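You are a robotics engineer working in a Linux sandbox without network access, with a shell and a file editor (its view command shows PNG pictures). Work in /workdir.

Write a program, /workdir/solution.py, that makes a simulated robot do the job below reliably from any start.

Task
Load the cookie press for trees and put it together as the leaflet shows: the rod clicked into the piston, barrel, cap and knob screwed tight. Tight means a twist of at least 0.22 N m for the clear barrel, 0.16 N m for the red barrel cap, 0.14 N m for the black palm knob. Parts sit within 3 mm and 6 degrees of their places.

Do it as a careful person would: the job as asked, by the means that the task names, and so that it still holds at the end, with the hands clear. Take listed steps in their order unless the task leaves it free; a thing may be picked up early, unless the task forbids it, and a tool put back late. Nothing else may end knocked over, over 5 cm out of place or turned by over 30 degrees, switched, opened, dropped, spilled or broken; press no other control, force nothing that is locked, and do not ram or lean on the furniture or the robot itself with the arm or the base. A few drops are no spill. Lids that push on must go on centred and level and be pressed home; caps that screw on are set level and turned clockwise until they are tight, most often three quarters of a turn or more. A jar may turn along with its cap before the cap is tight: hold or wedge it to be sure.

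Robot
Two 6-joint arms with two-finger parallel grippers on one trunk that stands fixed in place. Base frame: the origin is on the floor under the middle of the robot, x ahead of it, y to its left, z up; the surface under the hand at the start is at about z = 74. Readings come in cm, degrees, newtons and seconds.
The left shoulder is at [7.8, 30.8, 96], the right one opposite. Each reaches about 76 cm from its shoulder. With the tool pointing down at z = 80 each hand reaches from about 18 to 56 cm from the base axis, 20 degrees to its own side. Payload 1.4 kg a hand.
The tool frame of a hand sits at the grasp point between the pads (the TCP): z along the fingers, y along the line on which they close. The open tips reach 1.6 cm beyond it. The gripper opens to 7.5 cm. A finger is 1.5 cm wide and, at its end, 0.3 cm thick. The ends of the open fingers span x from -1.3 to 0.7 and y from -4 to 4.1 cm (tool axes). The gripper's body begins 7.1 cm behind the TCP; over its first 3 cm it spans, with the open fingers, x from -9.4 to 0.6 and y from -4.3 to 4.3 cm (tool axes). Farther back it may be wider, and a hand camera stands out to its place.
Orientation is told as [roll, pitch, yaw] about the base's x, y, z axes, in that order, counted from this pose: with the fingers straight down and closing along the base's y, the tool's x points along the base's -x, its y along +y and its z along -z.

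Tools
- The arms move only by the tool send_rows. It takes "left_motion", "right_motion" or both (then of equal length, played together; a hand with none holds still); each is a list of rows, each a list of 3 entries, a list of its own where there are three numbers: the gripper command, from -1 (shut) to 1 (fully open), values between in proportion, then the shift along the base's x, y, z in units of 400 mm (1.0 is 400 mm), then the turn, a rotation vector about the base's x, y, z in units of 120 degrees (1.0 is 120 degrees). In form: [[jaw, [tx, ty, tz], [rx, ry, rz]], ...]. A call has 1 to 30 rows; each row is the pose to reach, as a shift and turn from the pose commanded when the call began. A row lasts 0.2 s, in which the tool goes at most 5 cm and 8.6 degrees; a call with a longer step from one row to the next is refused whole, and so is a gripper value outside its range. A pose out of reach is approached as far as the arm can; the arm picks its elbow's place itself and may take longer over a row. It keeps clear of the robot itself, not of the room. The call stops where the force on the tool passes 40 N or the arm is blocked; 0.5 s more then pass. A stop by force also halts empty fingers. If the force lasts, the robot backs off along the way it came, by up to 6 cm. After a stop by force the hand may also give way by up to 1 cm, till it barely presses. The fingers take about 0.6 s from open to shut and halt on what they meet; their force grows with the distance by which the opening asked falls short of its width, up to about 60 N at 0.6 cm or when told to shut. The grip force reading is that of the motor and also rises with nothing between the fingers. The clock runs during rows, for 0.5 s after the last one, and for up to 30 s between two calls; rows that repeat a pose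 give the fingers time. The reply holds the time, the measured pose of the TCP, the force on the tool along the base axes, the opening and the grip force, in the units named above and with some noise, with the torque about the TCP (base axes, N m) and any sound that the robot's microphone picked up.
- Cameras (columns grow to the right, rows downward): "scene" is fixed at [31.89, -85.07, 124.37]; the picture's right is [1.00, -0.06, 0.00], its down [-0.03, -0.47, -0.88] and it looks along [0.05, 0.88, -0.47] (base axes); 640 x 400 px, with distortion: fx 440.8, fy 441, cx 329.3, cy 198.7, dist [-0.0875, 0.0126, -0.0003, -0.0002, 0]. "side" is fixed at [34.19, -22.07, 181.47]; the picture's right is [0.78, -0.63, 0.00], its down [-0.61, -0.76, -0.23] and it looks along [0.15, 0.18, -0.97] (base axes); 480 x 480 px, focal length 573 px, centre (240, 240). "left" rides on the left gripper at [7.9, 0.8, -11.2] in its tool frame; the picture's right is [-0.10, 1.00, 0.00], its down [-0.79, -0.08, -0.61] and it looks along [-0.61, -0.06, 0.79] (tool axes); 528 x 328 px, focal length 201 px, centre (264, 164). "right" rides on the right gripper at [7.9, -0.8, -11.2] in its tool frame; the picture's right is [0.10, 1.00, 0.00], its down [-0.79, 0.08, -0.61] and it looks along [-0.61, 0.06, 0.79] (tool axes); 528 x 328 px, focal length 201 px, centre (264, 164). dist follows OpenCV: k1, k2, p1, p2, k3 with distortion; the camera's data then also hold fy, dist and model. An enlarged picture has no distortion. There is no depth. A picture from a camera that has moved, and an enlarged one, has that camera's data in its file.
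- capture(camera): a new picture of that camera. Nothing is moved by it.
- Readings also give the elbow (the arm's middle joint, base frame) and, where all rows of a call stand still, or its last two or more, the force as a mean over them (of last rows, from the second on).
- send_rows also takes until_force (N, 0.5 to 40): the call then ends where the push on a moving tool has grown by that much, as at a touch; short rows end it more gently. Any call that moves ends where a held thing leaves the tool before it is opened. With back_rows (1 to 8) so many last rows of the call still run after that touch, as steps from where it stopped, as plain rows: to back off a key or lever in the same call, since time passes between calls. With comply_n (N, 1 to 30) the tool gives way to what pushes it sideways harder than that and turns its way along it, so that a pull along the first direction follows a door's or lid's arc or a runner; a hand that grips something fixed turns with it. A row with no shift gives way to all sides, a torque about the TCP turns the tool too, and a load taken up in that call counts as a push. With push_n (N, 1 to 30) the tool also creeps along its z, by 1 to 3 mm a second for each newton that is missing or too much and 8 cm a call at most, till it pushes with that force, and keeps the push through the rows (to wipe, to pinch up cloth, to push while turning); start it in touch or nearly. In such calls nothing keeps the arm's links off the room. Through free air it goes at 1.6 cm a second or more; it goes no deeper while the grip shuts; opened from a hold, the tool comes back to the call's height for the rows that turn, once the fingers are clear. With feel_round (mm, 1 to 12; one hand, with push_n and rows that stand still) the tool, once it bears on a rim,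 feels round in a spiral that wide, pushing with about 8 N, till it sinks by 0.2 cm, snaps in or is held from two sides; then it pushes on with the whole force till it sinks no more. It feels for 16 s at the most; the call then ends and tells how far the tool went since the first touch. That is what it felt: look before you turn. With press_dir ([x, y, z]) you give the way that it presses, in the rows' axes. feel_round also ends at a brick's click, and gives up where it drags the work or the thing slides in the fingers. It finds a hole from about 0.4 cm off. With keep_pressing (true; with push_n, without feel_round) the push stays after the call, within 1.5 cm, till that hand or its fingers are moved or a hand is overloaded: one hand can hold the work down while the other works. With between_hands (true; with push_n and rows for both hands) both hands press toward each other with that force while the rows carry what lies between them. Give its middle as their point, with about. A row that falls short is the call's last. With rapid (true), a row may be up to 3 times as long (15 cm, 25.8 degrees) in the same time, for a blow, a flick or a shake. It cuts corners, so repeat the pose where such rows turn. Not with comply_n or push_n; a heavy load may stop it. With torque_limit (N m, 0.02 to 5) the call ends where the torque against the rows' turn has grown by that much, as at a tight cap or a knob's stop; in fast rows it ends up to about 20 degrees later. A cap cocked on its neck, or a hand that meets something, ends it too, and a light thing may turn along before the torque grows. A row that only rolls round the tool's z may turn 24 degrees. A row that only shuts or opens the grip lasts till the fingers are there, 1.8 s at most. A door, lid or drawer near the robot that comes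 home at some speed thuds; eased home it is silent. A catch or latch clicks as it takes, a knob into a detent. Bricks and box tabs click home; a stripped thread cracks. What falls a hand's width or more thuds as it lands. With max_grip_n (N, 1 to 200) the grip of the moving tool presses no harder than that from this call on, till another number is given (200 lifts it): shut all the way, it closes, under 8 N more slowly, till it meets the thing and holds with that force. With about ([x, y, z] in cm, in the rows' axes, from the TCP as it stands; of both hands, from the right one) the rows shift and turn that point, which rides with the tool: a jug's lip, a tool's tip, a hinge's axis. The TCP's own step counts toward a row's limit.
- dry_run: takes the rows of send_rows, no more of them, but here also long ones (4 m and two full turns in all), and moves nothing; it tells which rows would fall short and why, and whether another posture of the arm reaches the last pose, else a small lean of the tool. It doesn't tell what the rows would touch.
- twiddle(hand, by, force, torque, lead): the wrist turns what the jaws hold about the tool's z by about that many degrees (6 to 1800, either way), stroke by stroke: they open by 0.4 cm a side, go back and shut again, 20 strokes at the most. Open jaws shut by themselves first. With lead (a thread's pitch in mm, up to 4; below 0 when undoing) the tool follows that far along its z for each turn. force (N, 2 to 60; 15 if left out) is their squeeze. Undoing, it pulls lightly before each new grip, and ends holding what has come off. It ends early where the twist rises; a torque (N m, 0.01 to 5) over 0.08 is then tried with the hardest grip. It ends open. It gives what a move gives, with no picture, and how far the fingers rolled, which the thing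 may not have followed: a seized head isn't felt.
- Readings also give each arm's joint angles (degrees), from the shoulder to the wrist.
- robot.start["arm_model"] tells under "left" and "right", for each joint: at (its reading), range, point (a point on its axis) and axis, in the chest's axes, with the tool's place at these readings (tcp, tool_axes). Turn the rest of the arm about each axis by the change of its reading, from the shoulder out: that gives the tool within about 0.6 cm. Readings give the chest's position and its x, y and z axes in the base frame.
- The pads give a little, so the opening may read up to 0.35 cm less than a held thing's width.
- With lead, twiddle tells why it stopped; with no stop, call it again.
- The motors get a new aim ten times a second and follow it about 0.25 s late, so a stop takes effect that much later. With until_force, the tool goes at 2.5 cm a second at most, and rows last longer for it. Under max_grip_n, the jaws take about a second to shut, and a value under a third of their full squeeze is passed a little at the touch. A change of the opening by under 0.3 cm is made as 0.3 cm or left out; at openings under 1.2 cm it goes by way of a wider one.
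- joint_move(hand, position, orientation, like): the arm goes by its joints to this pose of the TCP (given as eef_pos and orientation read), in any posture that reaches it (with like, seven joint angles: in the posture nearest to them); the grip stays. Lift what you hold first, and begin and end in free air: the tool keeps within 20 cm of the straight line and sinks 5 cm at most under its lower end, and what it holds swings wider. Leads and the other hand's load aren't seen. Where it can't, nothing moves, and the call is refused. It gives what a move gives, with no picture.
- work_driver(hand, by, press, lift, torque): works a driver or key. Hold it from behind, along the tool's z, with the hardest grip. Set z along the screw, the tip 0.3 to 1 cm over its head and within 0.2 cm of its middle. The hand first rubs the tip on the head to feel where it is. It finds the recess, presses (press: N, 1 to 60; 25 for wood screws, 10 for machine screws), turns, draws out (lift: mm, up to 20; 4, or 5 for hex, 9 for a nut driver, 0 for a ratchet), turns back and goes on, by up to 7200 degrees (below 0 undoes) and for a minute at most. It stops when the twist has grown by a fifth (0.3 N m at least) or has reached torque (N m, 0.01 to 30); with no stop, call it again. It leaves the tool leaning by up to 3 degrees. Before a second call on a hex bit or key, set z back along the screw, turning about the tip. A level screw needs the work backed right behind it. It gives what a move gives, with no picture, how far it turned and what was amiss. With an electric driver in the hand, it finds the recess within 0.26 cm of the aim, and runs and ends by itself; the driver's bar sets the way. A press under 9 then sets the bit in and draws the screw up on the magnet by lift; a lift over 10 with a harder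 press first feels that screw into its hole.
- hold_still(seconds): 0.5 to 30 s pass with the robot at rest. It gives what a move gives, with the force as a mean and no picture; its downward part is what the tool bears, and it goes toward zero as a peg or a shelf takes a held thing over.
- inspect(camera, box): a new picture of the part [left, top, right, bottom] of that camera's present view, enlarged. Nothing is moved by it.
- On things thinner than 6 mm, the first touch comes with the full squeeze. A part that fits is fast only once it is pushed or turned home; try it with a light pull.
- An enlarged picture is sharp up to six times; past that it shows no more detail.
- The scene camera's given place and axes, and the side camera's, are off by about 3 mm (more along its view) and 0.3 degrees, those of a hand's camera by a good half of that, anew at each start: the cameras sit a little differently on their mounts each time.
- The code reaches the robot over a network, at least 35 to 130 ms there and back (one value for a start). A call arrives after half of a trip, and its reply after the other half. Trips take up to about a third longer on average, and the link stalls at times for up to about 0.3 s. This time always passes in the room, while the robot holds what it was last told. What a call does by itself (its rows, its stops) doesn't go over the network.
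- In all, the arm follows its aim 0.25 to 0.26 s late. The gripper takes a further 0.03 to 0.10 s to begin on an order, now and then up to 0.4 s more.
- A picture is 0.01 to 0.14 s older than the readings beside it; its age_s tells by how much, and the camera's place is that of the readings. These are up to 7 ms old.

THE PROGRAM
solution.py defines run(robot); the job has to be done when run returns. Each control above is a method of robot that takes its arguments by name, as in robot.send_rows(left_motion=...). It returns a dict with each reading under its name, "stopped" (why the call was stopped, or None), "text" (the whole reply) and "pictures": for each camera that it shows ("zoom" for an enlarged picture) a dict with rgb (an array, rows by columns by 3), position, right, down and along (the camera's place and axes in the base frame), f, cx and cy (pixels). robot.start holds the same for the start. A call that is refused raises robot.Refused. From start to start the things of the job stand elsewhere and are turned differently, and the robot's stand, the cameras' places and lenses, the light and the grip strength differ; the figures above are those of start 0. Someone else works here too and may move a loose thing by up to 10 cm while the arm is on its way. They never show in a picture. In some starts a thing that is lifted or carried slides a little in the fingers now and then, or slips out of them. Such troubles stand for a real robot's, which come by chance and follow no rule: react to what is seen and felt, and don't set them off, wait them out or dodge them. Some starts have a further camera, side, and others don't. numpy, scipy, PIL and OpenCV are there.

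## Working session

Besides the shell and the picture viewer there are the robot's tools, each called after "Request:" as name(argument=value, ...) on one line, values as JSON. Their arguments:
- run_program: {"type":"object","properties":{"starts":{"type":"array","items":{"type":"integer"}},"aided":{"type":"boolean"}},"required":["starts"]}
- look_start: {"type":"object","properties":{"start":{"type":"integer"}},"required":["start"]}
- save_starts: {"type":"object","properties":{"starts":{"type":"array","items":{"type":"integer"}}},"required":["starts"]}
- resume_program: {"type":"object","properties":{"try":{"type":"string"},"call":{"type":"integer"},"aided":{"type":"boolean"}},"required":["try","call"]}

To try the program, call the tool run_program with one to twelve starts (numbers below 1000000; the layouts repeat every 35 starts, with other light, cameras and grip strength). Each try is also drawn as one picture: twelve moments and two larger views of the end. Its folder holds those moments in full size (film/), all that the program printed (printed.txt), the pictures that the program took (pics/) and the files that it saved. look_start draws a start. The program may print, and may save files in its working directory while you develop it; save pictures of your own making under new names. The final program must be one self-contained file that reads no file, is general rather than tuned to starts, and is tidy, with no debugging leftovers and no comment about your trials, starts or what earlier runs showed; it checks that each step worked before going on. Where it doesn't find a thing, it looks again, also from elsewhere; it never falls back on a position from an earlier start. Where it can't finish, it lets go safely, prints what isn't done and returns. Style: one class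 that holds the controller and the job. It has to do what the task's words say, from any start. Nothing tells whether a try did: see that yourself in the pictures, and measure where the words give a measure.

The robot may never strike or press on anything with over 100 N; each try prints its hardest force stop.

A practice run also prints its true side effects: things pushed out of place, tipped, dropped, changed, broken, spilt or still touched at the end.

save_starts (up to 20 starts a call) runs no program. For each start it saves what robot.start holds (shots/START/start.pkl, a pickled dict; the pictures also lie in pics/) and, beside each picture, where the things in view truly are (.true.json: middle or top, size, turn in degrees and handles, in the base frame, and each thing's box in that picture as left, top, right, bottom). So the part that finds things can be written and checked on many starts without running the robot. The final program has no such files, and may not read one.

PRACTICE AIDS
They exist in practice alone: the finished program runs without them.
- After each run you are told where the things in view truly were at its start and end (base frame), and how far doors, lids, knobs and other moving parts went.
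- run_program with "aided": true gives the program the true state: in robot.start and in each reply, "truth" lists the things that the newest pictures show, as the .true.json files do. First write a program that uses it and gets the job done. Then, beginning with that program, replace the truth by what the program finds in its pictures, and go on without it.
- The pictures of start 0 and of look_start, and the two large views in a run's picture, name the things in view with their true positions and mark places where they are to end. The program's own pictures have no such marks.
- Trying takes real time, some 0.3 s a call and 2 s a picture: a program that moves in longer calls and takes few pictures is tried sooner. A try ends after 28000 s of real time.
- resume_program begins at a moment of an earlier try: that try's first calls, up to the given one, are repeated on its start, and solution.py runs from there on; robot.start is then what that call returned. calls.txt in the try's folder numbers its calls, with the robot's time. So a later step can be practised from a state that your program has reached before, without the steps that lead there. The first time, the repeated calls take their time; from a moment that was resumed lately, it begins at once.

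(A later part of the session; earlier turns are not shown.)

```bash
cd /workdir; cat src/p1_head.py
```

```text
"""Loads the cookie press for trees and puts it together as its leaflet shows.

Lengths are in cm and angles in radians unless a name says otherwise. A pose is a pair (p, R).
Every part is a body of revolution, with p in the middle of its foot and R[:, 2] along its axis.
One Kalman filter holds the poses of the parts and the errors of arms and cameras. It is fed by
fitting the parts' outlines to pictures, and all motion is planned in its corrected frame.
"""
from types import SimpleNamespace as Record

import cv2
import numpy as np
from scipy import ndimage
from scipy.spatial import ConvexHull
from scipy.spatial.transform import Rotation

DEG = np.pi / 180
UP = np.array([0.0, 0.0, 1.0])
TOOL_DOWN = np.diag([-1.0, 1.0, -1.0])
HANDS = ("left", "right")
TABLE_Z = 74.0
FULL_OPENING = 7.5
TIP = 1.6  # how far the fingertips reach beyond the TCP


class Trouble(Exception):
    """A step did not work out."""


# ---------------------------------------------------------------- geometry

def unit(v):
    v = np.asarray(v, float)
    return v / np.maximum(np.linalg.norm(v, axis=-1, keepdims=True), 1e-12)


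def dot(a, b):
    return (a * b).sum(-1)


def wrap(angle):
    return (angle + np.pi) % (2 * np.pi) - np.pi


def turn(vector):
    return Rotation.from_rotvec(vector).as_matrix()


def turn_vector(R):
    return Rotation.from_matrix(R).as_rotvec()


def skew(v):
    return np.array([[0, -v[2], v[1]], [v[2], 0, -v[0]], [-v[1], v[0], 0]])


def swing(a, b):
    """The smallest rotation that takes direction a to direction b."""
    axis = np.cross(a, b)
    return turn(unit(axis) * np.arctan2(np.linalg.norm(axis), a @ b))


def angle_between(a, b):
    return np.arctan2(np.linalg.norm(np.cross(a, b)), a @ b)


def heading(angle):
    return np.stack([np.cos(angle), np.sin(angle), np.zeros_like(angle)], -1)


def along(axis):
    """Some frame whose z lies along the axis."""
    z = unit(axis)
    x = unit(np.cross([0, 1, 0] if abs(z[1]) < 0.9 else [1, 0, 0], z))
    return np.stack([x, np.cross(z, x), z], 1)


def compose(a, b):
    return a[0] + a[1] @ b[0], a[1] @ b[1]


def invert(a):
    return -a[1].T @ a[0], a[1].T


def blend(a, b, share):
    return a[0] + share * (b[0] - a[0]), turn(share * turn_vector(b[1] @ a[1].T)) @ a[1]


def shifted(pose, shift):
    return pose[0] + shift, pose[1]


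def turned(pose, centre, R):
    return centre + R @ (pose[0] - centre), R @ pose[1]


def lever(arm):
    """Maps the small motion (shift, turn) of a frame to that of a point at the end of the arm."""
    M = np.eye(6)
    M[:3, 3:] = -skew(arm)
    return M


def both(R):
    return np.kron(np.eye(2), R)


# ---------------------------------------------------------------- the parts

def solid(profile, rims, sides, colour, clear=False):
    """A body of revolution. The profile lists (radius, height) round its cross section; rims
    are the corners that show as circles, sides the segments that show as outlines."""
    profile = np.array(profile, float)
    radius, height = profile.max(0)
    cells = np.zeros((int(height / 0.02) + 3, int(radius / 0.02) + 3), np.uint8)
    cv2.fillPoly(cells, [np.round(profile / 0.02 + [0, 1]).astype(np.int32)], 1)
    cells = cv2.erode(cells, np.ones((5, 5), np.uint8))
    return Record(profile=profile, rims=rims, sides=sides, colour=colour, clear=clear,
                  radius=radius, height=height, cells=cells > 0)


DISC = [(0, 0), (2.45, 0), (2.535, 0.11), (2.53, 0.3), (0, 0.3)]
SHAPES = {
    "ring": solid([(2.126, 0), (2.9, 0), (2.9, 1.2), (2.97, 1.2), (2.97, 2.6), (2.7, 2.6),
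                   (2.6, 2.45), (2.6, 1.2), (2.126, 1.2)], [4, 5, 8], [], None),
    "disc": solid(DISC, [2, 3], [], "green"),
    "barrel": solid([(2.35, 0), (2.57, 0), (2.57, 10), (2.35, 10)], [1, 2], [1], None, True),
    "dough": solid([(0, 0), (1.85, 0), (2.1, 0.25), (2.1, 7.35), (1.85, 7.6), (0, 7.6)],
                   [1, 2, 3, 4], [2], "tan"),
    "piston": solid([(0, 0), (2.15, 0), (2.23, 0.14), (2.23, 0.74), (2.15, 0.8), (1, 0.8),
                     (1, 2.2), (0.75, 2.2), (0.622, 2.08), (0.622, 0.8), (0, 0.8)],
                    [2, 3, 6, 8], [2, 5], "white"),
    "rod": solid([(0, 0), (0.6, 0), (0.6, 9.85), (0.395, 9.85), (0.395, 10.9), (0.3, 11), (0, 11)],
                 [1, 2, 4], [1, 3], None),
    "cap": solid([(2.6, 0), (2.97, 0), (3, 1.2), (2.9, 1.6), (0.646, 2.1), (0.646, 1.3),
                  (2.6, 1.3)], [1, 2, 3, 4], [1], "red"),
    "collar": solid([(0.635, 0), (1.105, 0), (1.105, 2.4), (0.75, 2.4), (0.635, 2.3)],
                    [1, 2, 4], [1], "orange"),
    "knob": solid([(0, 0), (1.174, 0), (1.993, 1.32), (2.062, 1.98), (1.797, 2.617), (0, 2.9)],
                  [1, 2, 4], [1, 2, 3], "black"),
    "star": solid(DISC, [2, 3], [], "tan"),
    "heart": solid(DISC, [2, 3], [], "pink"),
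    "coaster": solid([(0, 0), (4.1, 0), (4.183, 0.2), (4.2, 0.52), (4.1, 0.7), (0, 0.7)],
                     [2, 3], [], "white"),
    "holder": solid([(0, 0), (2.5, 0), (2.5, 3), (0.75, 3), (0.75, 0.6), (0, 0.6)],
                    [1, 2], [1], "tan"),
}


def within(shape, points):
    """Which points, given in the body's frame, lie inside it."""
    row = np.clip((points[..., 2] / 0.02 + 1.5).astype(int), 0, shape.cells.shape[0] - 1)
    column = (np.hypot(points[..., 0], points[..., 1]) / 0.02 + 0.5).astype(int)
    return shape.cells[row, np.minimum(column, shape.cells.shape[1] - 1)]


def blocked(shape, points, eye):
    """Which points the body hides from the eye, all in the body's frame."""
    rays = unit(eye - points)
    middle = np.array([0, 0, shape.height / 2]) - points
    reach = np.hypot(shape.radius, shape.height / 2)
    nearest = dot(middle, rays)
    near = np.flatnonzero((dot(middle, middle) - nearest ** 2 < reach ** 2) & (nearest > -reach))
    depth = nearest[near, None] + np.arange(-reach, reach, 0.1)
    inside = within(shape, points[near, None] + depth[..., None] * rays[near, None])
    hidden = np.zeros(len(points), bool)
    hidden[near] = (inside & (depth > 0.1)).any(1)
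    return hidden


def outline(shape, eye, step):
    """Points on the edges that the body shows to the eye and their tangents, in its frame."""
    points, tangents = [], []
    for radius, height in shape.profile[shape.rims]:
        a = np.linspace(0, 2 * np.pi, max(12, int(2 * np.pi * radius / step)), endpoint=False)
        points.append(radius * heading(a) + height * UP)
        tangents.append(heading(a + np.pi / 2))
    for k in shape.sides:
        (r0, z0), (r1, z1) = shape.profile[k:k + 2]
        cosine = (r0 + (r1 - r0) * (eye[2] - z0) / (z1 - z0)) / max(np.hypot(*eye[:2]), 1e-6)
        for sign in (1, -1) if abs(cosine) < 1 else ():
            out = heading(np.arctan2(eye[1], eye[0]) + sign * np.arccos(cosine))
            start, run = r0 * out + z0 * UP, (r1 - r0) * out + (z1 - z0) * UP
            count = max(1, int(abs(z1 - z0) / step))
            points.append(start + (np.arange(count)[:, None] + 0.5) / count * run)
            tangents.append(np.tile(unit(run), (count, 1)))
    points, tangents = np.vstack(points), np.vstack(tangents)
    seen = np.ones(len(points), bool) if shape.clear else ~blocked(shape, points, eye)
    return points[seen], tangents[seen]


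# ---------------------------------------------------------------- the gripper

def slab(*sections):
    """Face planes of the convex block through the sections (z, x from, x to, y from, y to)."""
    corners = [(x, y, z) for z, x0, x1, y0, y1 in sections for x in (x0, x1) for y in (y0, y1)]
    return np.unique(ConvexHull(corners).equations.round(6), axis=0)


FINGER = slab((1.75, -0.8, 0.9, -0.12, 0.45), (-5, -9.4, 1, -0.12, 2.3), (-7.1, -9.4, 1, -0.12, 2.3))
PALM = slab((-6.8, -9.6, 0.8, -5.5, 5.5), (-10, -9.6, 0.8, -5.5, 5.5))
WRIST = slab((-10, -7.6, -1.2, -3.2, 3.2), (-28, -9, 0, -4.5, 4.5))


def pierced(block, points, eye):
    """Which lines from the points to the eye pass through the convex block."""
    start = points @ block[:, :3].T + block[:, 3]
    slope = (eye @ block[:, :3].T + block[:, 3]) - start
    meet = -start / np.where(abs(slope) < 1e-9, 1e-9, slope)
    enter = np.where(slope < 0, meet, 0).max(1)
    leave = np.where(slope >= 0, meet, 1).min(1)
    return np.maximum(enter, 0) < np.minimum(leave, 1)


# ---------------------------------------------------------------- the arms' kinematics

def arm_geometry(model, chest):
    """Link lengths and joint limits, for joint angles as solve_joints counts them."""
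    used = [0, 1, 3, 4, 5, 6]
    point, axis = np.array(model["point"])[used] + chest, np.array(model["axis"])[used]
    tcp, axes = np.array(model["tcp"]) + chest, turn(turn_vector(np.array(model["tool_axes"]).T))
    wrist = point[5] + axis[5] * ((point[4] - point[5]) @ axis[5])
    arm = Record(foot=np.r_[point[0, :2], point[1, 2]], tcp=axes.T @ (tcp - wrist),
                 shoulder=np.linalg.norm((point[1] - point[0])[:2]),
                 upper=np.linalg.norm(point[2] - point[1]),
                 fore=np.linalg.norm(point[3] - point[2]),
                 drop=np.linalg.norm(wrist - point[3]))
    angles = solve_joints(arm, tcp, axes)[0]
    sign = np.sign(dot(linkage(arm, angles).axes, axis))
    ends = (np.array(model["range"])[used] - np.array(model["at"])[used, None]) * DEG
    arm.limits = np.sort(angles[:, None] + sign[:, None] * ends, axis=1)
    return arm


def solve_joints(arm, p, R):
    """Joint angles for one or many tool poses, and the reach that is left over."""
    z = R[..., 2]
    wrist = p - R @ arm.tcp - arm.foot
    azimuth = np.arctan2(wrist[..., 1], wrist[..., 0])
    out, hinge = heading(azimuth), heading(azimuth + np.pi / 2)
    side_axis = unit(np.cross(z, hinge))
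    drop = np.cross(hinge, side_axis)
    span = wrist - arm.drop * drop - arm.shoulder * out
    length = np.linalg.norm(span, axis=-1)
    cosine = (length ** 2 - arm.upper ** 2 - arm.fore ** 2) / (2 * arm.upper * arm.fore)
    elbow = np.arccos(np.clip(cosine, -1, 1))
    shoulder = (np.arctan2(dot(span, out), span[..., 2])
                - np.arctan2(arm.fore * np.sin(elbow), arm.upper + arm.fore * np.cos(elbow)))
    pitch = wrap(np.arctan2(dot(drop, out), drop[..., 2]) - shoulder - elbow)
    side = np.arctan2(dot(z, np.cross(side_axis, drop)), dot(z, drop))
    roll = np.arctan2(dot(R[..., 1], side_axis), dot(R[..., 1], np.cross(side_axis, z)))
    return np.stack([azimuth, shoulder, elbow, pitch, side, roll], -1), arm.upper + arm.fore - length


def linkage(arm, angles):
    """The tool pose, and each joint's axis and a point on it, for one or many sets of angles."""
    a = [angles[..., k, None] for k in range(6)]
    out, hinge = heading(angles[..., 0]), heading(angles[..., 0] + np.pi / 2)

    def link(angle):
        return np.sin(angle) * out + np.cos(angle) * UP

    foot = arm.foot + 0 * out
    shoulder = foot + arm.shoulder * out
    elbow = shoulder + arm.upper * link(a[1])
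    knuckle = elbow + arm.fore * link(a[1] + a[2])
    drop = link(a[1] + a[2] + a[3])
    wrist = knuckle + arm.drop * drop
    side_axis = np.cross(drop, hinge)
    z = np.cos(a[4]) * drop + np.sin(a[4]) * np.cross(side_axis, drop)
    y = np.cos(a[5]) * np.cross(side_axis, z) + np.sin(a[5]) * side_axis
    R = np.stack([np.cross(y, z), y, z], -1)
    return Record(p=wrist + R @ arm.tcp, R=R,
                  axes=np.stack([UP + 0 * out, hinge, hinge, hinge, side_axis, z], -2),
                  points=np.stack([foot, shoulder, elbow, knuckle, wrist, wrist], -2))


def weight_torques(chain):
    """Roughly what the arm's own weight puts on each joint, in N m."""
    points = chain.points
    loads = [(1, 12, (points[1] + points[2]) / 2), (2, 10, (points[2] + points[3]) / 2),
             (3, 5, points[4]), (5, 8, points[4] + 4.6 * chain.R[:, 2])]
    return sum(np.where(np.arange(6) <= last, dot(np.cross(at - points, -UP), chain.axes), 0)
               * newtons / 100 for last, newtons, at in loads)
```

```bash
cd /workdir; cat fit0.py; cat dev0.py; cat mont.py
```

```text
import numpy as np, cv2
from scipy.spatial.transform import Rotation as Rot
from scipy import ndimage
def rv(v): return cv2.Rodrigues(np.asarray(v,float))[0]
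def logR(R): return Rot.from_matrix(R).as_rotvec()
def unit(v): v=np.asarray(v,float); return v/np.linalg.norm(v,axis=-1,keepdims=True)
class Shape:
    """profile: closed polygon (r,z); rims: indices of creases; sides: indices i of outer segments i->i+1"""
    def __init__(s,profile,rims,sides,clear=False):
        s.profile=np.array(profile,float); s.rims=rims; s.sides=sides; s.clear=clear
        s.h=s.profile[:,1].max(); s.r=s.profile[:,0].max()
        s.grid=np.zeros((int(s.h/.02)+3,int(s.r/.02)+3),np.uint8)
        cv2.fillPoly(s.grid,[np.round(s.profile/.02+[0,1]).astype(np.int32)],1)
        g=np.hstack([s.grid[:,:3],s.grid]); s.grid=cv2.erode(g,np.ones((5,5),np.uint8),borderValue=0)[:,3:]
    def inside(s,P):
        r=np.hypot(P[...,0],P[...,1]); i=np.clip((P[...,2]/.02+1.5).astype(int),0,s.grid.shape[0]-1); j=np.clip((r/.02+.5).astype(int),0,s.grid.shape[1]-1)
        return s.grid[i,j]>0
    def edges(s,eye,step=.15):
        P=[];T=[];I=[]
        for k in s.rims:
            r,z=s.profile[k]; a=np.linspace(0,2*np.pi,max(16,int(2*np.pi*r/step)),endpoint=False)
            P.append(np.stack([r*np.cos(a),r*np.sin(a),z+0*a],1)); T.append(np.stack([-np.sin(a),np.cos(a),0*a],1)); I.append(np.full(len(a),k))
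        d=np.hypot(eye[0],eye[1]); az=np.arctan2(eye[1],eye[0])
        for k in s.sides:
            (r0,z0),(r1,z1)=s.profile[k],s.profile[k+1]
            c=(r0+(r1-r0)*(eye[2]-z0)/(z1-z0))/max(d,1e-6)
            if abs(c)>=1: continue
            n=max(2,int(abs(z1-z0)/step)); t=(np.arange(n)+.5)/n
            for a in (az+np.arccos(c),az-np.arccos(c)):
                A=np.array([r0*np.cos(a),r0*np.sin(a),z0]);B=np.array([r1*np.cos(a),r1*np.sin(a),z1])
                P.append(A+t[:,None]*(B-A)); T.append(np.tile(unit(B-A),(n,1))); I.append(np.full(n,100+k))
        P,T,I=np.vstack(P),np.vstack(T),np.concatenate(I)
        if not s.clear:
            t=np.arange(.1,min(9,2*s.r+s.h),.1)
            vis=~s.inside(P[:,None]+t[None,:,None]*unit(eye-P)[:,None]).any(1)
            P,T,I=P[vis],T[vis],I[vis]
        return P,T,I
SH={
'foot ring':Shape([(2.2,0),(2.9,0),(2.9,1.1),(2.95,1.1),(2.95,2.6),(2.72,2.6),(2.6,2.45),(2.6,1.1),(2.2,1.1)],[4,5,8],[]),
'disc':Shape([(0,0),(2.53,0),(2.53,.3),(0,.3)],[1,2],[]),
'dough log':Shape([(0,0),(1.9,0),(2.1,.25),(2.1,7.35),(1.9,7.6),(0,7.6)],[2,3,4],[2]),
'white piston':Shape([(0,0),(2.25,0),(2.25,.7),(.95,.7),(.95,2.2),(.6,2.2),(.6,.7),(0,.7)],[1,2,4,5],[1,3]),
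'orange stop collar':Shape([(.65,0),(1.1,0),(1.1,2.4),(.65,2.4)],[1,2,3],[1]),
'clear barrel':Shape([(2.3,0),(2.55,0),(2.55,10),(2.3,10)],[1,2],[1],clear=True),
'steel rod':Shape([(0,0),(.6,0),(.6,9.8),(.4,9.8),(.4,11),(0,11)],[2,4],[1,3]),
'red barrel cap':Shape([(2.6,0),(2.95,0),(2.95,1.8),(2.8,2.1),(.65,2.1),(.65,1.6),(2.6,1.6)],[1,2,3,4],[1]),
'black palm knob':Shape([(0,0),(1.1,0),(2.0,1.3),(2.05,2.0),(1.8,2.7),(0,2.9)],[1,2,3,4],[1,2,3]),
'white coaster':Shape([(0,0),(4.0,0),(4.2,.5),(4.1,.7),(0,.7)],[2],[]),
}
def shape(n): return SH['disc' if 'disc' in n else n]
def frame(axis):
    z=unit(axis); x=unit(np.cross([0,1,0] if abs(z[1])<.9 else [1,0,0],z)); return np.stack([x,np.cross(z,x),z],1)
def truth_pose(t):
    S=shape(t['name']); c=np.array(t['centre'],float)
    if t['tilt']>45:
        a=np.radians(t['yaw']); ax=np.array([np.cos(a),np.sin(a),0])
    else: ax=np.array([0,0,1.]); c[2]=t['foot_top_z'][0]+S.h/2
    return c-ax*S.h/2,frame(ax)
class Pic:
    def __init__(s,d):
        s.rgb=d['rgb']; s.p=np.array(d['position'],float); R=np.stack([d['right'],d['down'],d['along']],1)
        U,_,V=np.linalg.svd(R); s.R=U@V; s.f=d['f']; s.c=np.array([d['cx'],d['cy']])-.5
        s.img=cv2.GaussianBlur(np.sqrt(s.rgb.astype(np.float32)+8)*16,(0,0),.8)
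    def project(s,P,p=None,R=None):
        d=(P-(s.p if p is None else p))@(s.R if R is None else R)
        return s.c+s.f*d[...,:2]/np.maximum(d[...,2:],1e-3)
    def strength(s,u,n,W,dt=.5):
        t=np.arange(-W-dt,W+dt*1.5,dt); tang=n[:,::-1]*[1,-1]
        prof=0
        for o in (-1,0,1):
            q=(u[:,None]+o*tang[:,None]+t[None,:,None]*n[:,None]).astype(np.float32)
            prof=prof+cv2.remap(s.img,q[...,0],q[...,1],cv2.INTER_LINEAR,borderMode=cv2.BORDER_REPLICATE)/3
        return t[1:-1],np.linalg.norm(prof[:,2:]-prof[:,:-2],axis=2)/(2*dt)
    def search(s,u,n,W):
        t,g=s.strength(u,n,W+1)
        peak=np.zeros_like(g,bool); peak[:,1:-1]=(g[:,1:-1]>=g[:,:-2])&(g[:,1:-1]>g[:,2:])
        sc=np.where(peak,np.minimum(g,25)*np.exp(-.5*(t/(W*.6))**2),0); k=np.clip(sc.argmax(1),1,len(t)-2); i=np.arange(len(u))
        a,b,c=g[i,k-1],g[i,k],g[i,k+1]
        off=t[k]+.25*np.clip((a-c)/np.minimum(a-2*b+c,-1e-6),-1,1)
        return off,np.where(sc[i,k]>0,b,0)
def world_edges(pic,S,p,R,step):
    P,T,I=S.edges((pic.p-p)@R,step); return P@R.T+p,T@R.T,I
def normals(pic,P,T):
    u=pic.project(P); t=unit(pic.project(P+.01*T)-u); return u,t[:,::-1]*[1,-1]
def inview(pic,P,u,m=3):
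    h,w=pic.rgb.shape[:2]; return ((P-pic.p)@pic.R[:,2]>2)&(u[:,0]>m)&(u[:,0]<w-m)&(u[:,1]>m)&(u[:,1]<h-m)
def draw(pic,items,scale=2):
    im=cv2.resize(pic.rgb,None,fx=scale,fy=scale,interpolation=cv2.INTER_CUBIC)
    for S,p,R in items:
        P,T,I=world_edges(pic,S,p,R,.15); u=pic.project(P); u=u[inview(pic,P,u)]
        for x,y in (u+.5)*scale-.5: cv2.circle(im,(int(round(x)),int(round(y))),1 if scale>1.9 else 0,(0,255,0),-1)
    return im
def coarse(pic,S,p,R,rng=60,step=.15):
    P,T,I=world_edges(pic,S,p,R,step); u,n=normals(pic,P,T)
    gx=cv2.Sobel(pic.img,cv2.CV_32F,1,0)/8; gy=cv2.Sobel(pic.img,cv2.CV_32F,0,1)/8
    nb=8; ang=np.round(np.arctan2(n[:,1],n[:,0])/np.pi*nb).astype(int)%nb
    G=np.stack([cv2.GaussianBlur(np.minimum(np.linalg.norm(gx*np.cos(a)+gy*np.sin(a),axis=2),12),(0,0),2.5) for a in np.arange(nb)*np.pi/nb]); G=G-G.mean(0)*.8
    m=rng+200; G=np.pad(G,((0,0),(m,m),(m,m)))
    best=(-1e9,)
    c=pic.project(p+R[:,2]*S.h/2)
    for sc in (.94,.97,1,1.03,1.06):
        v=np.round(c+(u-c)*sc).astype(int)+m; acc=np.zeros((2*rng+1,2*rng+1))
        for (x,y),a in zip(v,ang):
            if rng<=x<G.shape[2]-rng and rng<=y<G.shape[1]-rng: acc+=G[a,y-rng:y+rng+1,x-rng:x+rng+1]
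        if acc.max()>best[0]: y,x=np.unravel_index(acc.argmax(),acc.shape); best=(acc.max(),c+[x-rng,y-rng],sc)
    mid=p+R[:,2]*S.h/2; z=(mid-pic.p)@pic.R[:,2]/best[2]
    return pic.p+pic.R@np.r_[(best[1]-pic.c)/pic.f,1]*z-R[:,2]*S.h/2
def refine(pic,S,p,R,Ws=(8,8,6,4,4,3,2,2),prior=(1,1,1,100,100,100)):
    for W in Ws:
        P,T,I=world_edges(pic,S,p,R,.06); u,n=normals(pic,P,T); ok=inview(pic,P,u); P,u,n,I=P[ok],u[ok],n[ok],I[ok]
        off,g=pic.search(u,n,W)
        J=np.stack([((pic.project((P-p)@rv(1e-4*x[3:]).T+p+1e-4*x[:3])-u)*n).sum(1)/1e-4 for x in np.eye(6)],1)
        x=np.zeros(6)
        for _ in range(5):
            w=np.clip(g/10,0,1)/(1+((off-J@x)/(W*.25))**2)
            H=J.T@(J*w[:,None])+np.diag(prior); x=np.linalg.solve(H,J.T@(w*off))
        p=p+x[:3]; R=rv(x[3:])@R
    return p,R,I,off,g
import numpy as np, pickle, time
from scipy.spatial.transform import Rotation as Rot
R0=np.diag([-1.,1,-1])
def ori2R(o): return Rot.from_euler('xyz',o,degrees=True).as_matrix()@R0
def R2ori(R): return Rot.from_matrix(R@R0).as_euler('xyz',degrees=True)
def rv(v): return Rot.from_rotvec(v).as_matrix()
def logR(R): return Rot.from_matrix(R).as_rotvec()
def rz(a): return rv([0,0,np.radians(a)])
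def ry(a): return rv([0,np.radians(a),0])
def rx(a): return rv([np.radians(a),0,0])
class Dev:
    def __init__(s,robot):
        s.robot=robot; s.r=robot.start; s.log=[]
        s.cmd={h:s.pose(h) for h in ('left','right')}
        s.jaw={'left':1,'right':1}
    def pose(s,h): return np.array(s.r[h+'_eef_pos']),ori2R(s.r[h+'_orientation'])
    def move(s,h,p,R,step=3.,**kw):
        p0,Ra=s.cmd[h]; d=np.array(p)-p0; w=np.degrees(logR(R@Ra.T))
        n=int(max(1,np.ceil(np.linalg.norm(d)/step),np.ceil(np.linalg.norm(w)/8)))
        rows=[[s.jaw[h],list(d*i/n/40),list(w*i/n/120)] for i in range(1,n+1)]
        s.r=s.robot.send_rows(**{h+'_motion':rows},**kw)
        s.cmd[h]=(np.array(p,float),R)
        if s.r['stopped']: print('STOP',s.r['stopped'])
        return s.r
    def snap(s,cam,box=None,tag=''):
        r=s.robot.capture(camera=cam) if box is None else s.robot.inspect(camera=cam,box=[int(b) for b in box])
        pic=list(r['pictures'].values())[0]
        s.log.append(dict(cam=cam,pic=pic,read={k:v for k,v in s.r.items() if k not in('pictures','text')},tag=tag,cmd=dict(s.cmd),box=box))
        return pic
    def save(s): pickle.dump(dict(log=s.log,start=s.robot.start),open('log.pkl','wb'))
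def proj(pic,P):
    d=np.asarray(P)-pic['position']; z=d@pic['along']
    return np.stack([pic['cx']+pic['f']*(d@pic['right'])/z,pic['cy']+pic['f']*(d@pic['down'])/z],-1)
import sys
from PIL import Image, ImageDraw
def mont(files,out,cols=2,scale=1.0,label=True):
    ims=[Image.open(f).convert('RGB') for f in files]
    ims=[i.resize((int(i.width*scale),int(i.height*scale)),Image.LANCZOS) for i in ims]
    w=max(i.width for i in ims);h=max(i.height for i in ims)
    rows=(len(ims)+cols-1)//cols
    M=Image.new('RGB',(w*cols,h*rows))
    for k,i in enumerate(ims):
        if label: ImageDraw.Draw(i).text((3,3),'/'.join(files[k].split('/')[-3::2]),fill=(255,255,0))
        M.paste(i,((k%cols)*w,(k//cols)*h))
    M.save(out)
if __name__=='__main__':
    mont(sys.argv[4:],sys.argv[1],int(sys.argv[2]),float(sys.argv[3]))
```

View /workdir/start0/pics/000_scene.png

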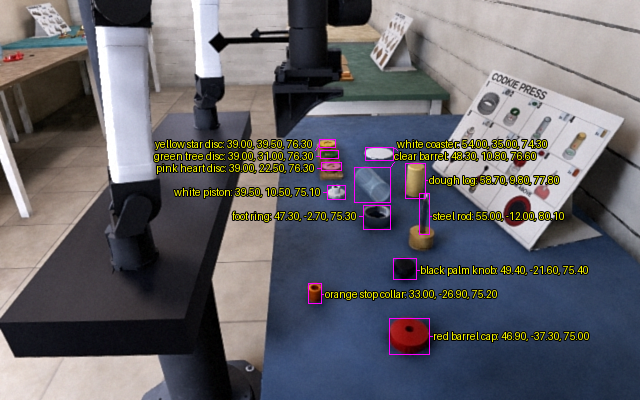

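```bash
cd /workdir; ls v runs; cat kin0.py; cat cal0.py | head -80; cat shots/0/pics/*scene*.true.json | head -c 3500
```

```text
runs:
001_start0
004_start0
005_start0
005_start13
005_start18
006_start0
007_start35
007_start36
007_start37
007_start39
007_start40
007_start41
008_start26

v:
a.png
b.png
c.png
c0.png
c10.png
c50.png
c60.png
d.png
import numpy as np,pickle
from fit0 import rv,logR,unit
from scipy.optimize import least_squares
from dev0 import ori2R
J=[0,1,3,4,5,6]
def fk(m,q):
    R=np.eye(3);t=np.zeros(3);A=[];P=[]
    for k,j in enumerate(J):
        a=unit(m['axis'][j]);p=np.array(m['point'][j])+[0,0,96]
        A.append(R@a);P.append(R@p+t)
        Q=rv(a*np.radians(q[k]-m['at'][j])); t=R@(p-Q@p)+t; R=R@Q
    return R@(np.array(m['tcp'])+[0,0,96])+t,R@np.array(m['tool_axes']).T,np.array(A),np.array(P)
def grav(p,R,A,P):
    c=[(P[1]+P[2])/2,(P[2]+P[3])/2,P[4],p-R[:,2]*12-R[:,0]*4.4]; m=[1.2,1.0,.5,.8]; first=[1,2,3,5]
    return np.array([sum(mm*9.8*np.cross((cc-P[j])/100,[0,0,-1])@A[j] for cc,mm,f in zip(c,m,first) if f>=j) for j in range(6)])
if __name__=='__main__':
  D=pickle.load(open('cal0.pkl','rb'))
  np.set_printoptions(precision=2,suppress=True,linewidth=170)
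  for s in D:
    for h in('left','right'):
        m=D[s]['model'][h]; res=[r for r in D[s]['res'] if r['cam']==h and r['inl']>.45 and r['n']>300]
        rows=[]
        for r in res:
            q=np.array(r['read'][h+'_joint angles'])[J]; p,R,A,P=fk(m,q); pr=np.array(r['read'][h+'_eef_pos'])
            rows.append((r,A,P,grav(p,R,A,P),R,p-pr))
        if s==0: print('fk err',np.abs([x[-1] for x in rows]).max(0))
        def resid(x,w=True,sag=1):
            out=[]
            for r,A,P,g,R,_ in rows:
                dq=np.radians(x[:6]+sag*x[12:18]*g)
                w_=A.T@dq+R@np.radians(x[9:12]); t=sum(np.cross(A[j],r['p0']-P[j])*dq[j] for j in range(6))+R@x[6:9]+x[18:21]
                e=np.r_[r['p']-r['p0']-t,logR(r['R']@(rv(w_)@r['R0']).T)]
                if w:
                    C=np.linalg.inv(r['H'])*.5+np.diag([.1]*3+[.004]*3)**2; out.append(np.linalg.solve(np.linalg.cholesky(C),e))
                else: out.append(e*[1,1,1,57.3,57.3,57.3])
            return np.r_[np.concatenate(out),x[:6]/3,x[6:9]/.15,x[9:12]/.2,x[12:18]/2,x[18:21]/.3] if w else np.array(out)
        for sag in(0,1):
            o=least_squares(resid,np.zeros(21),loss='soft_l1',kwargs=dict(sag=sag)); x=o.x; e=resid(x,False,sag)
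            print(s,h,len(rows),'cost %.0f'%o.cost,'off',x[:6],'cam',x[6:12],'sag',x[12:18],'base',x[18:],'\n       mad',np.median(abs(e),0)*1.48)
import pickle,sys,numpy as np,cv2
from fit0 import *
from dev0 import ori2R
def gripmask(h,L):
    ims=np.stack([e['pic']['rgb'].astype(float) for e in L if e['cam']==h and e['tag']!='small'])
    m=np.percentile(ims.mean(3),85,axis=0)<60
    m=cv2.morphologyEx(m.astype(np.uint8),cv2.MORPH_OPEN,np.ones((3,3))); return cv2.dilate(m,np.ones((7,7)))>0
out={}
for s in (0,13,18):
    d=pickle.load(open(f'runs/005_start{s}/log.pkl','rb')); L=d['log']
    items=[(shape(t['name']),)+truth_pose(t) for t in d['start']['truth'] if t['name'] not in('leaflet','clear barrel')]
    M={h:gripmask(h,L) for h in('left','right')}
    res=[]
    for k,e in enumerate(L):
        pic=Pic(e['pic']); p0,Ra=pic.p.copy(),pic.R.copy(); m=M[e['cam']]
        E=[world_edges(pic,*it,.4) for it in items]; P=np.vstack([x[0] for x in E]);T=np.vstack([x[1] for x in E])
        gx=cv2.Sobel(pic.img,cv2.CV_32F,1,0)/8; gy=cv2.Sobel(pic.img,cv2.CV_32F,0,1)/8
        u,n=normals(pic,P,T); ok=inview(pic,P,u,-20); P,T,n=P[ok],T[ok],n[ok]
        nb=8; ang=np.round(np.arctan2(n[:,1],n[:,0])/np.pi*nb).astype(int)%nb
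        G=np.stack([cv2.GaussianBlur(np.minimum(np.linalg.norm(gx*np.cos(a)+gy*np.sin(a),axis=2),20)*~m,(0,0),1.2) for a in np.arange(nb)*np.pi/nb]); G=G-G.mean(0)*.8
        tcp=np.array(e['read'][e['cam']+'_eef_pos'])
        best=(-1e9,)
        A=np.radians(np.arange(-7,7.1,.5))
        for c in np.radians(np.arange(-6,6.1,1.5)):
            for b in A:
                Rs=[rv([a,b,c]) for a in A]
                for Q in Rs:
                    Rw=Ra@Q; pw=tcp+Rw@Ra.T@(p0-tcp)
                    u=np.round(pic.project(P,pw,Rw)).astype(int); ok=(u[:,0]>=0)&(u[:,0]<528)&(u[:,1]>=0)&(u[:,1]<328)
                    sc=G[ang[ok],u[ok,1],u[ok,0]].sum()
                    if sc>best[0]: best=(sc,pw,Rw)
        pic.p,pic.R=best[1:]
        for W in (6,6,4,4,3,3,2,2,2):
            E=[world_edges(pic,*it,.25) for it in items]; P=np.vstack([x[0] for x in E]);T=np.vstack([x[1] for x in E])
            u,n=normals(pic,P,T); ok=inview(pic,P,u); ui=np.round(u[ok]).astype(int); ok[ok]=~m[ui[:,1],ui[:,0]]
            P,u,n=P[ok],u[ok],n[ok]
            if len(P)<20: break
            off,g=pic.search(u,n,W)
            J=np.stack([((pic.project(P,pic.p+1e-4*x[:3],rv(1e-4*x[3:])@pic.R)-u)*n).sum(1)/1e-4 for x in np.eye(6)],1)
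            x=np.zeros(6)
            for _ in range(5):
                w=np.clip(g/15,0,1)/(1+((off-J@x)/(W*.25))**2)
                H=J.T@(J*w[:,None])+np.diag([1,1,1,100,100,100]); x=np.linalg.solve(H,J.T@(w*off))
            pic.p=pic.p+x[:3]; pic.R=rv(x[3:])@pic.R
        if len(P)<20: continue
        inl=((abs(off)<.7)&(g>5)).mean(); C=np.sqrt(np.diag(np.linalg.inv(H)))
        res.append(dict(cam=e['cam'],tag=e['tag'],read=e['read'],p0=p0,R0=Ra,p=pic.p,R=pic.R,H=H,inl=inl,n=len(P),cmd=e['cmd']))
        dR=pic.R@Ra.T
        if s==0: print(e['cam'],e['tag'][:1],len(P),'%.2f'%inl,'tcp',np.round(pic.p+dR@(tcp-p0)-tcp,2),'rot',np.round(np.degrees(logR(dR)),1),'sd %.2f %.2f'%(C[:3].max(),np.degrees(C[3:].max())))
        if s==0 and k in(0,10,50,60): cv2.imwrite(f'v/c{k}.png',draw(pic,items,1.5)[...,::-1])
    out[s]=dict(res=res,model=d['start']['arm_model'])
pickle.dump(out,open('cal0.pkl','wb'))
{"time_s": 0.0, "things": [{"name": "foot ring", "centre": [47.3, -2.7, 75.3], "size": [6.0, 6.0, 2.6], "yaw": -17.0, "tilt": 0, "foot_top_z": [74.0, 76.6], "box": [363, 205, 390, 229]}, {"name": "green tree disc", "centre": [39.0, 31.0, 76.3], "size": [5.1, 5.1, 0.3], "yaw": -90.0, "tilt": 0, "foot_top_z": [76.2, 76.5], "box": [320, 150, 338, 158]}, {"name": "dough log", "centre": [58.7, 9.8, 77.8], "size": [4.2, 4.2, 7.6], "yaw": 96.0, "tilt": 0, "foot_top_z": [74.0, 81.6], "box": [405, 163, 425, 198]}, {"name": "white piston", "centre": [39.5, 10.5, 75.1], "size": [4.5, 4.5, 2.2], "yaw": 33.0, "tilt": 0, "foot_top_z": [74.0, 76.2], "box": [327, 185, 345, 199]}, {"name": "orange stop collar", "centre": [33.0, -26.9, 75.2], "size": [2.2, 2.2, 2.4], "yaw": 61.0, "tilt": 0, "foot_top_z": [74.0, 76.4], "box": [308, 283, 321, 303]}, {"name": "clear barrel", "centre": [48.3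, 10.8, 76.6], "size": [5.1, 5.1, 10.0], "yaw": 106.0, "tilt": 90, "foot_top_z": [74.0, 79.1], "box": [354, 167, 390, 202]}, {"name": "steel rod", "centre": [55.0, -12.0, 80.1], "size": [1.2, 1.2, 11.0], "yaw": -90.0, "tilt": 0, "foot_top_z": [74.6, 85.6], "box": [419, 193, 429, 234]}, {"name": "red barrel cap", "centre": [46.9, -37.3, 75.0], "size": [6.0, 6.0, 2.1], "yaw": -166.0, "tilt": 0, "foot_top_z": [74.0, 76.1], "box": [389, 318, 429, 354]}, {"name": "black palm knob", "centre": [49.4, -21.6, 75.4], "size": [4.2, 4.2, 2.9], "yaw": 46.0, "tilt": 0, "foot_top_z": [74.0, 76.9], "box": [393, 258, 416, 279]}, {"name": "yellow star disc", "centre": [39.0, 39.5, 76.3], "size": [5.1, 5.1, 0.3], "yaw": -90.0, "tilt": 0, "foot_top_z": [76.2, 76.5], "box": [319, 139, 335, 147]}, {"name": "pink heart disc", "centre": [39.0, 22.5, 76.3], "size": [5.1, 5.1, 0.3], "yaw": -90.0, "tilt": 0, "foot_top_z": [76.2, 76.5], "box": [321, 162, 341, 170]}, {"name": "white coaster", "centre": [54.0, 35.0, 74.3], "size": [8.4, 8.4, 0.7], "yaw": -90.0, "tilt": 0, "foot_top_z": [74.0, 74.7], "box": [365, 147, 393, 160]}]}
```

```bash
cd /workdir; ls runs/006_start0/pics | head -50; python mont.py v/a.png 3 0.8 $(ls runs/006_start0/pics/*.png | head -12)
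```

```text
000_left.json
000_left.png
000_right.json
000_right.png
000_scene.json
000_scene.png
000_side.json
000_side.png
004_left.json
004_left.png
005_zoom.json
005_zoom.png
010_left.json
010_left.png
011_zoom.json
011_zoom.png
016_left.json
016_left.png
017_zoom.json
017_zoom.png
022_left.json
022_left.png
023_zoom.json
023_zoom.png
027_left.json
027_left.png
028_zoom.json
028_zoom.png
033_left.json
033_left.png
034_zoom.json
034_zoom.png
041_right.json
041_right.png
042_zoom.json
042_zoom.png
047_right.json
047_right.png
048_zoom.json
048_zoom.png
053_right.json
053_right.png
054_zoom.json
054_zoom.png
059_right.json
059_right.png
060_zoom.json
060_zoom.png
064_right.json
064_right.png
```

View /workdir/v/a.png

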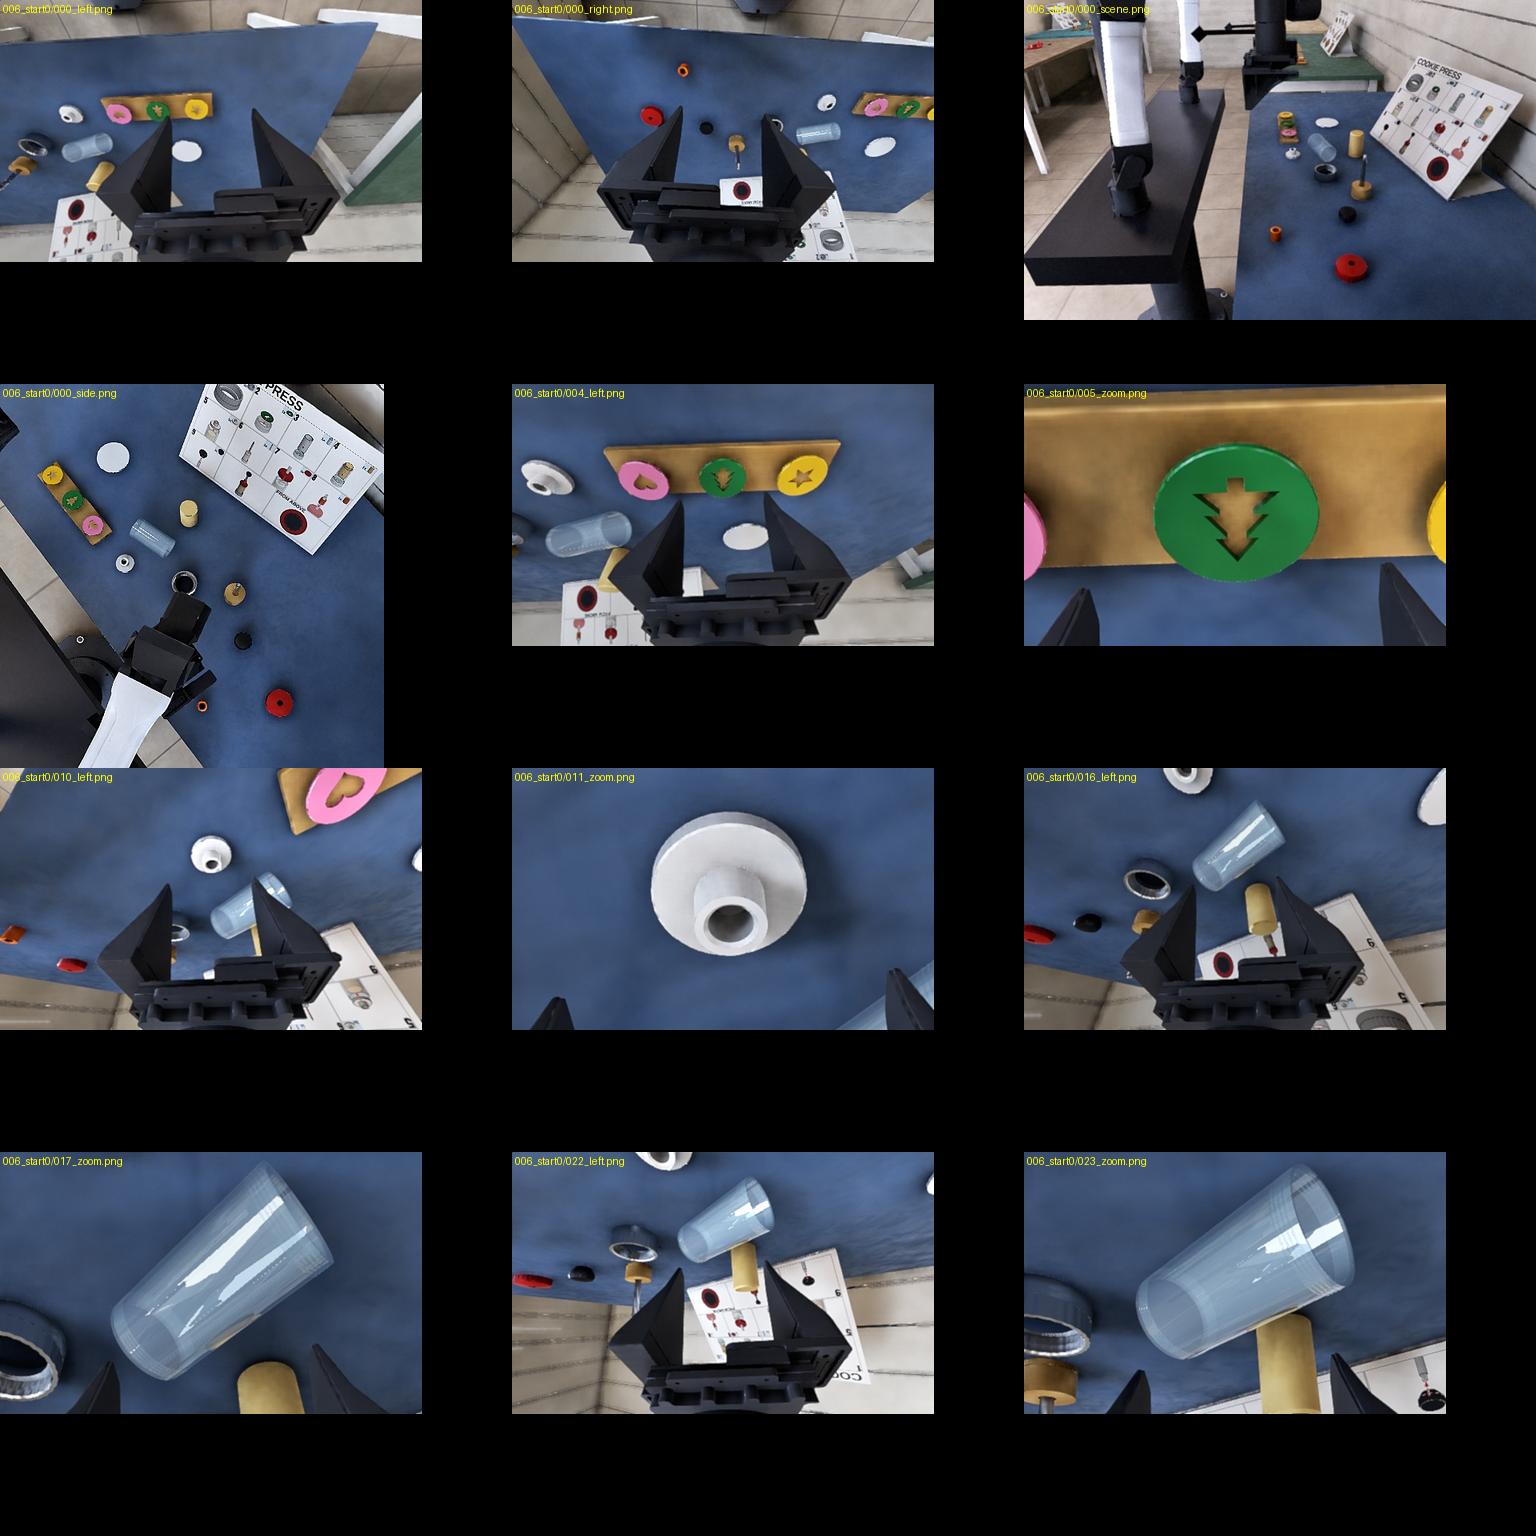

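```bash
cd /workdir; cat runs/006_start0/pics/010_left.json; echo; cat runs/006_start0/pics/011_zoom.json; echo; cat runs/006_start0/pics/000_scene.json; echo; python - <<'E'
import pickle
d=pickle.load(open('shots/0/start.pkl','rb'))
print(d.keys())
for k,v in d['pictures'].items(): print(k,{a:(b if a!='rgb' else b.shape) for a,b in v.items()})
print(d['arm_model']['left'])
E
python mont.py v/a.png 3 0.8 $(ls runs/008_start26/pics/*.png | tail -n +5 | head -9)
```

```text
{"position": [31.04, 16.43, 90.49], "right": [0.5845, 0.8112, 0.0148], "down": [0.5363, -0.4, 0.7432], "along": [0.6089, -0.4265, -0.6688], "f": 201.4, "cx": 264.0, "cy": 164.0, "age_s": 0.036}
{"position": [31.04, 16.43, 90.5], "right": [0.5845, 0.8112, 0.0148], "down": [0.5362, -0.4, 0.7433], "along": [0.6089, -0.4266, -0.6688], "f": 786.4, "cx": 269.9, "cy": 363.1, "age_s": 0.016}
{"position": [31.89, -85.07, 124.37], "right": [0.9981, -0.0614, 0.0], "down": [-0.029, -0.4718, -0.8812], "along": [0.0541, 0.8796, -0.4727], "f": 440.8, "cx": 329.3, "cy": 198.7, "fy": 441.0, "dist": [-0.0875, 0.0126, -0.0003, -0.0002, 0], "model": "radial", "age_s": 0.038}
dict_keys(['stopped', 'text', 'time_s', 'left_eef_pos', 'left_orientation', 'left_contact_force', 'left_wrist_torque', 'left_gripper_width', 'left_grasp_force', 'left_joint angles', 'left_elbow', 'right_eef_pos', 'right_orientation', 'right_contact_force', 'right_wrist_torque', 'right_gripper_width', 'right_grasp_force', 'right_joint angles', 'right_elbow', 'chest position', 'chest axes', 'pictures', 'arm_model'])
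scene {'position': array([ 31.89, -85.07, 124.37]), 'right': array([ 0.9981, -0.0614,  0.    ]), 'down': array([-0.029 , -0.4718, -0.8812]), 'along': array([ 0.0541,  0.8796, -0.4727]), 'f': 440.8, 'cx': 329.3, 'cy': 198.7, 'fy': 441.0, 'dist': array([-0.0875,  0.0126, -0.0003, -0.0002,  0.    ]), 'model': 'radial', 'age_s': 0.038, 'rgb': (400, 640, 3)}
right {'position': array([ 20.68, -17.96, 113.84]), 'right': array([-0.0969,  0.9953,  0.0033]), 'down': array([0.7885, 0.0746, 0.6105]), 'along': array([ 0.6074,  0.0618, -0.792 ]), 'f': 201.4, 'cx': 264.0, 'cy': 164.0, 'age_s': 0.018, 'rgb': (328, 528, 3)}
left {'position': array([ 21.11,  42.79, 107.15]), 'right': array([0.0946, 0.9954, 0.0116]), 'down': array([ 0.7854, -0.0818,  0.6135]), 'along': array([ 0.6117, -0.0489, -0.7895]), 'f': 201.4, 'cx': 264.0, 'cy': 164.0, 'age_s': 0.042, 'rgb': (328, 528, 3)}
side {'position': array([ 34.19, -22.07, 181.47]), 'right': array([ 0.7793, -0.6267,  0.    ]), 'down': array([-0.6096, -0.758 , -0.232 ]), 'along': array([ 0.1454,  0.1808, -0.9727]), 'f': 572.9, 'cx': 240.0, 'cy': 240.0, 'age_s': 0.015, 'rgb': (480, 480, 3)}
{'at': [-23.76, 5.7, 0.0, 103.29, 70.54, 90.58, -23.58], 'range': [[-148.0, 173.0], [-88.0, 118.0], [0.0, 0.0], [2.0, 175.0], [-88.0, 88.0], [2.0, 178.0], [-118.0, 118.0]], 'point': [[6.0, 30.0, -4.09], [7.83, 30.8, 0.0], [7.83, 30.8, 0.0], [10.23, 31.86, 26.27], [33.22, 41.98, 23.97], [36.89, 43.6, 16.6], [33.29, 42.05, 13.04]], 'axis': [[0.0, 0.0, -1.0], [-0.4028, 0.9153, 0.0], [0.0, 0.0, 0.0], [-0.4028, 0.9153, 0.0], [-0.4028, 0.9153, 0.0], [0.9152, 0.4028, 0.0082], [-0.0034, -0.0126, 0.9999]], 'slides': [False, False, False, False, False, False, False], 'tcp': [28.93, 42.2, -0.07], 'tool_axes': [[-1.0, -0.003, -0.0035], [-0.0031, 0.9999, 0.0125], [0.0034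, 0.0126, -0.9999]]}
```

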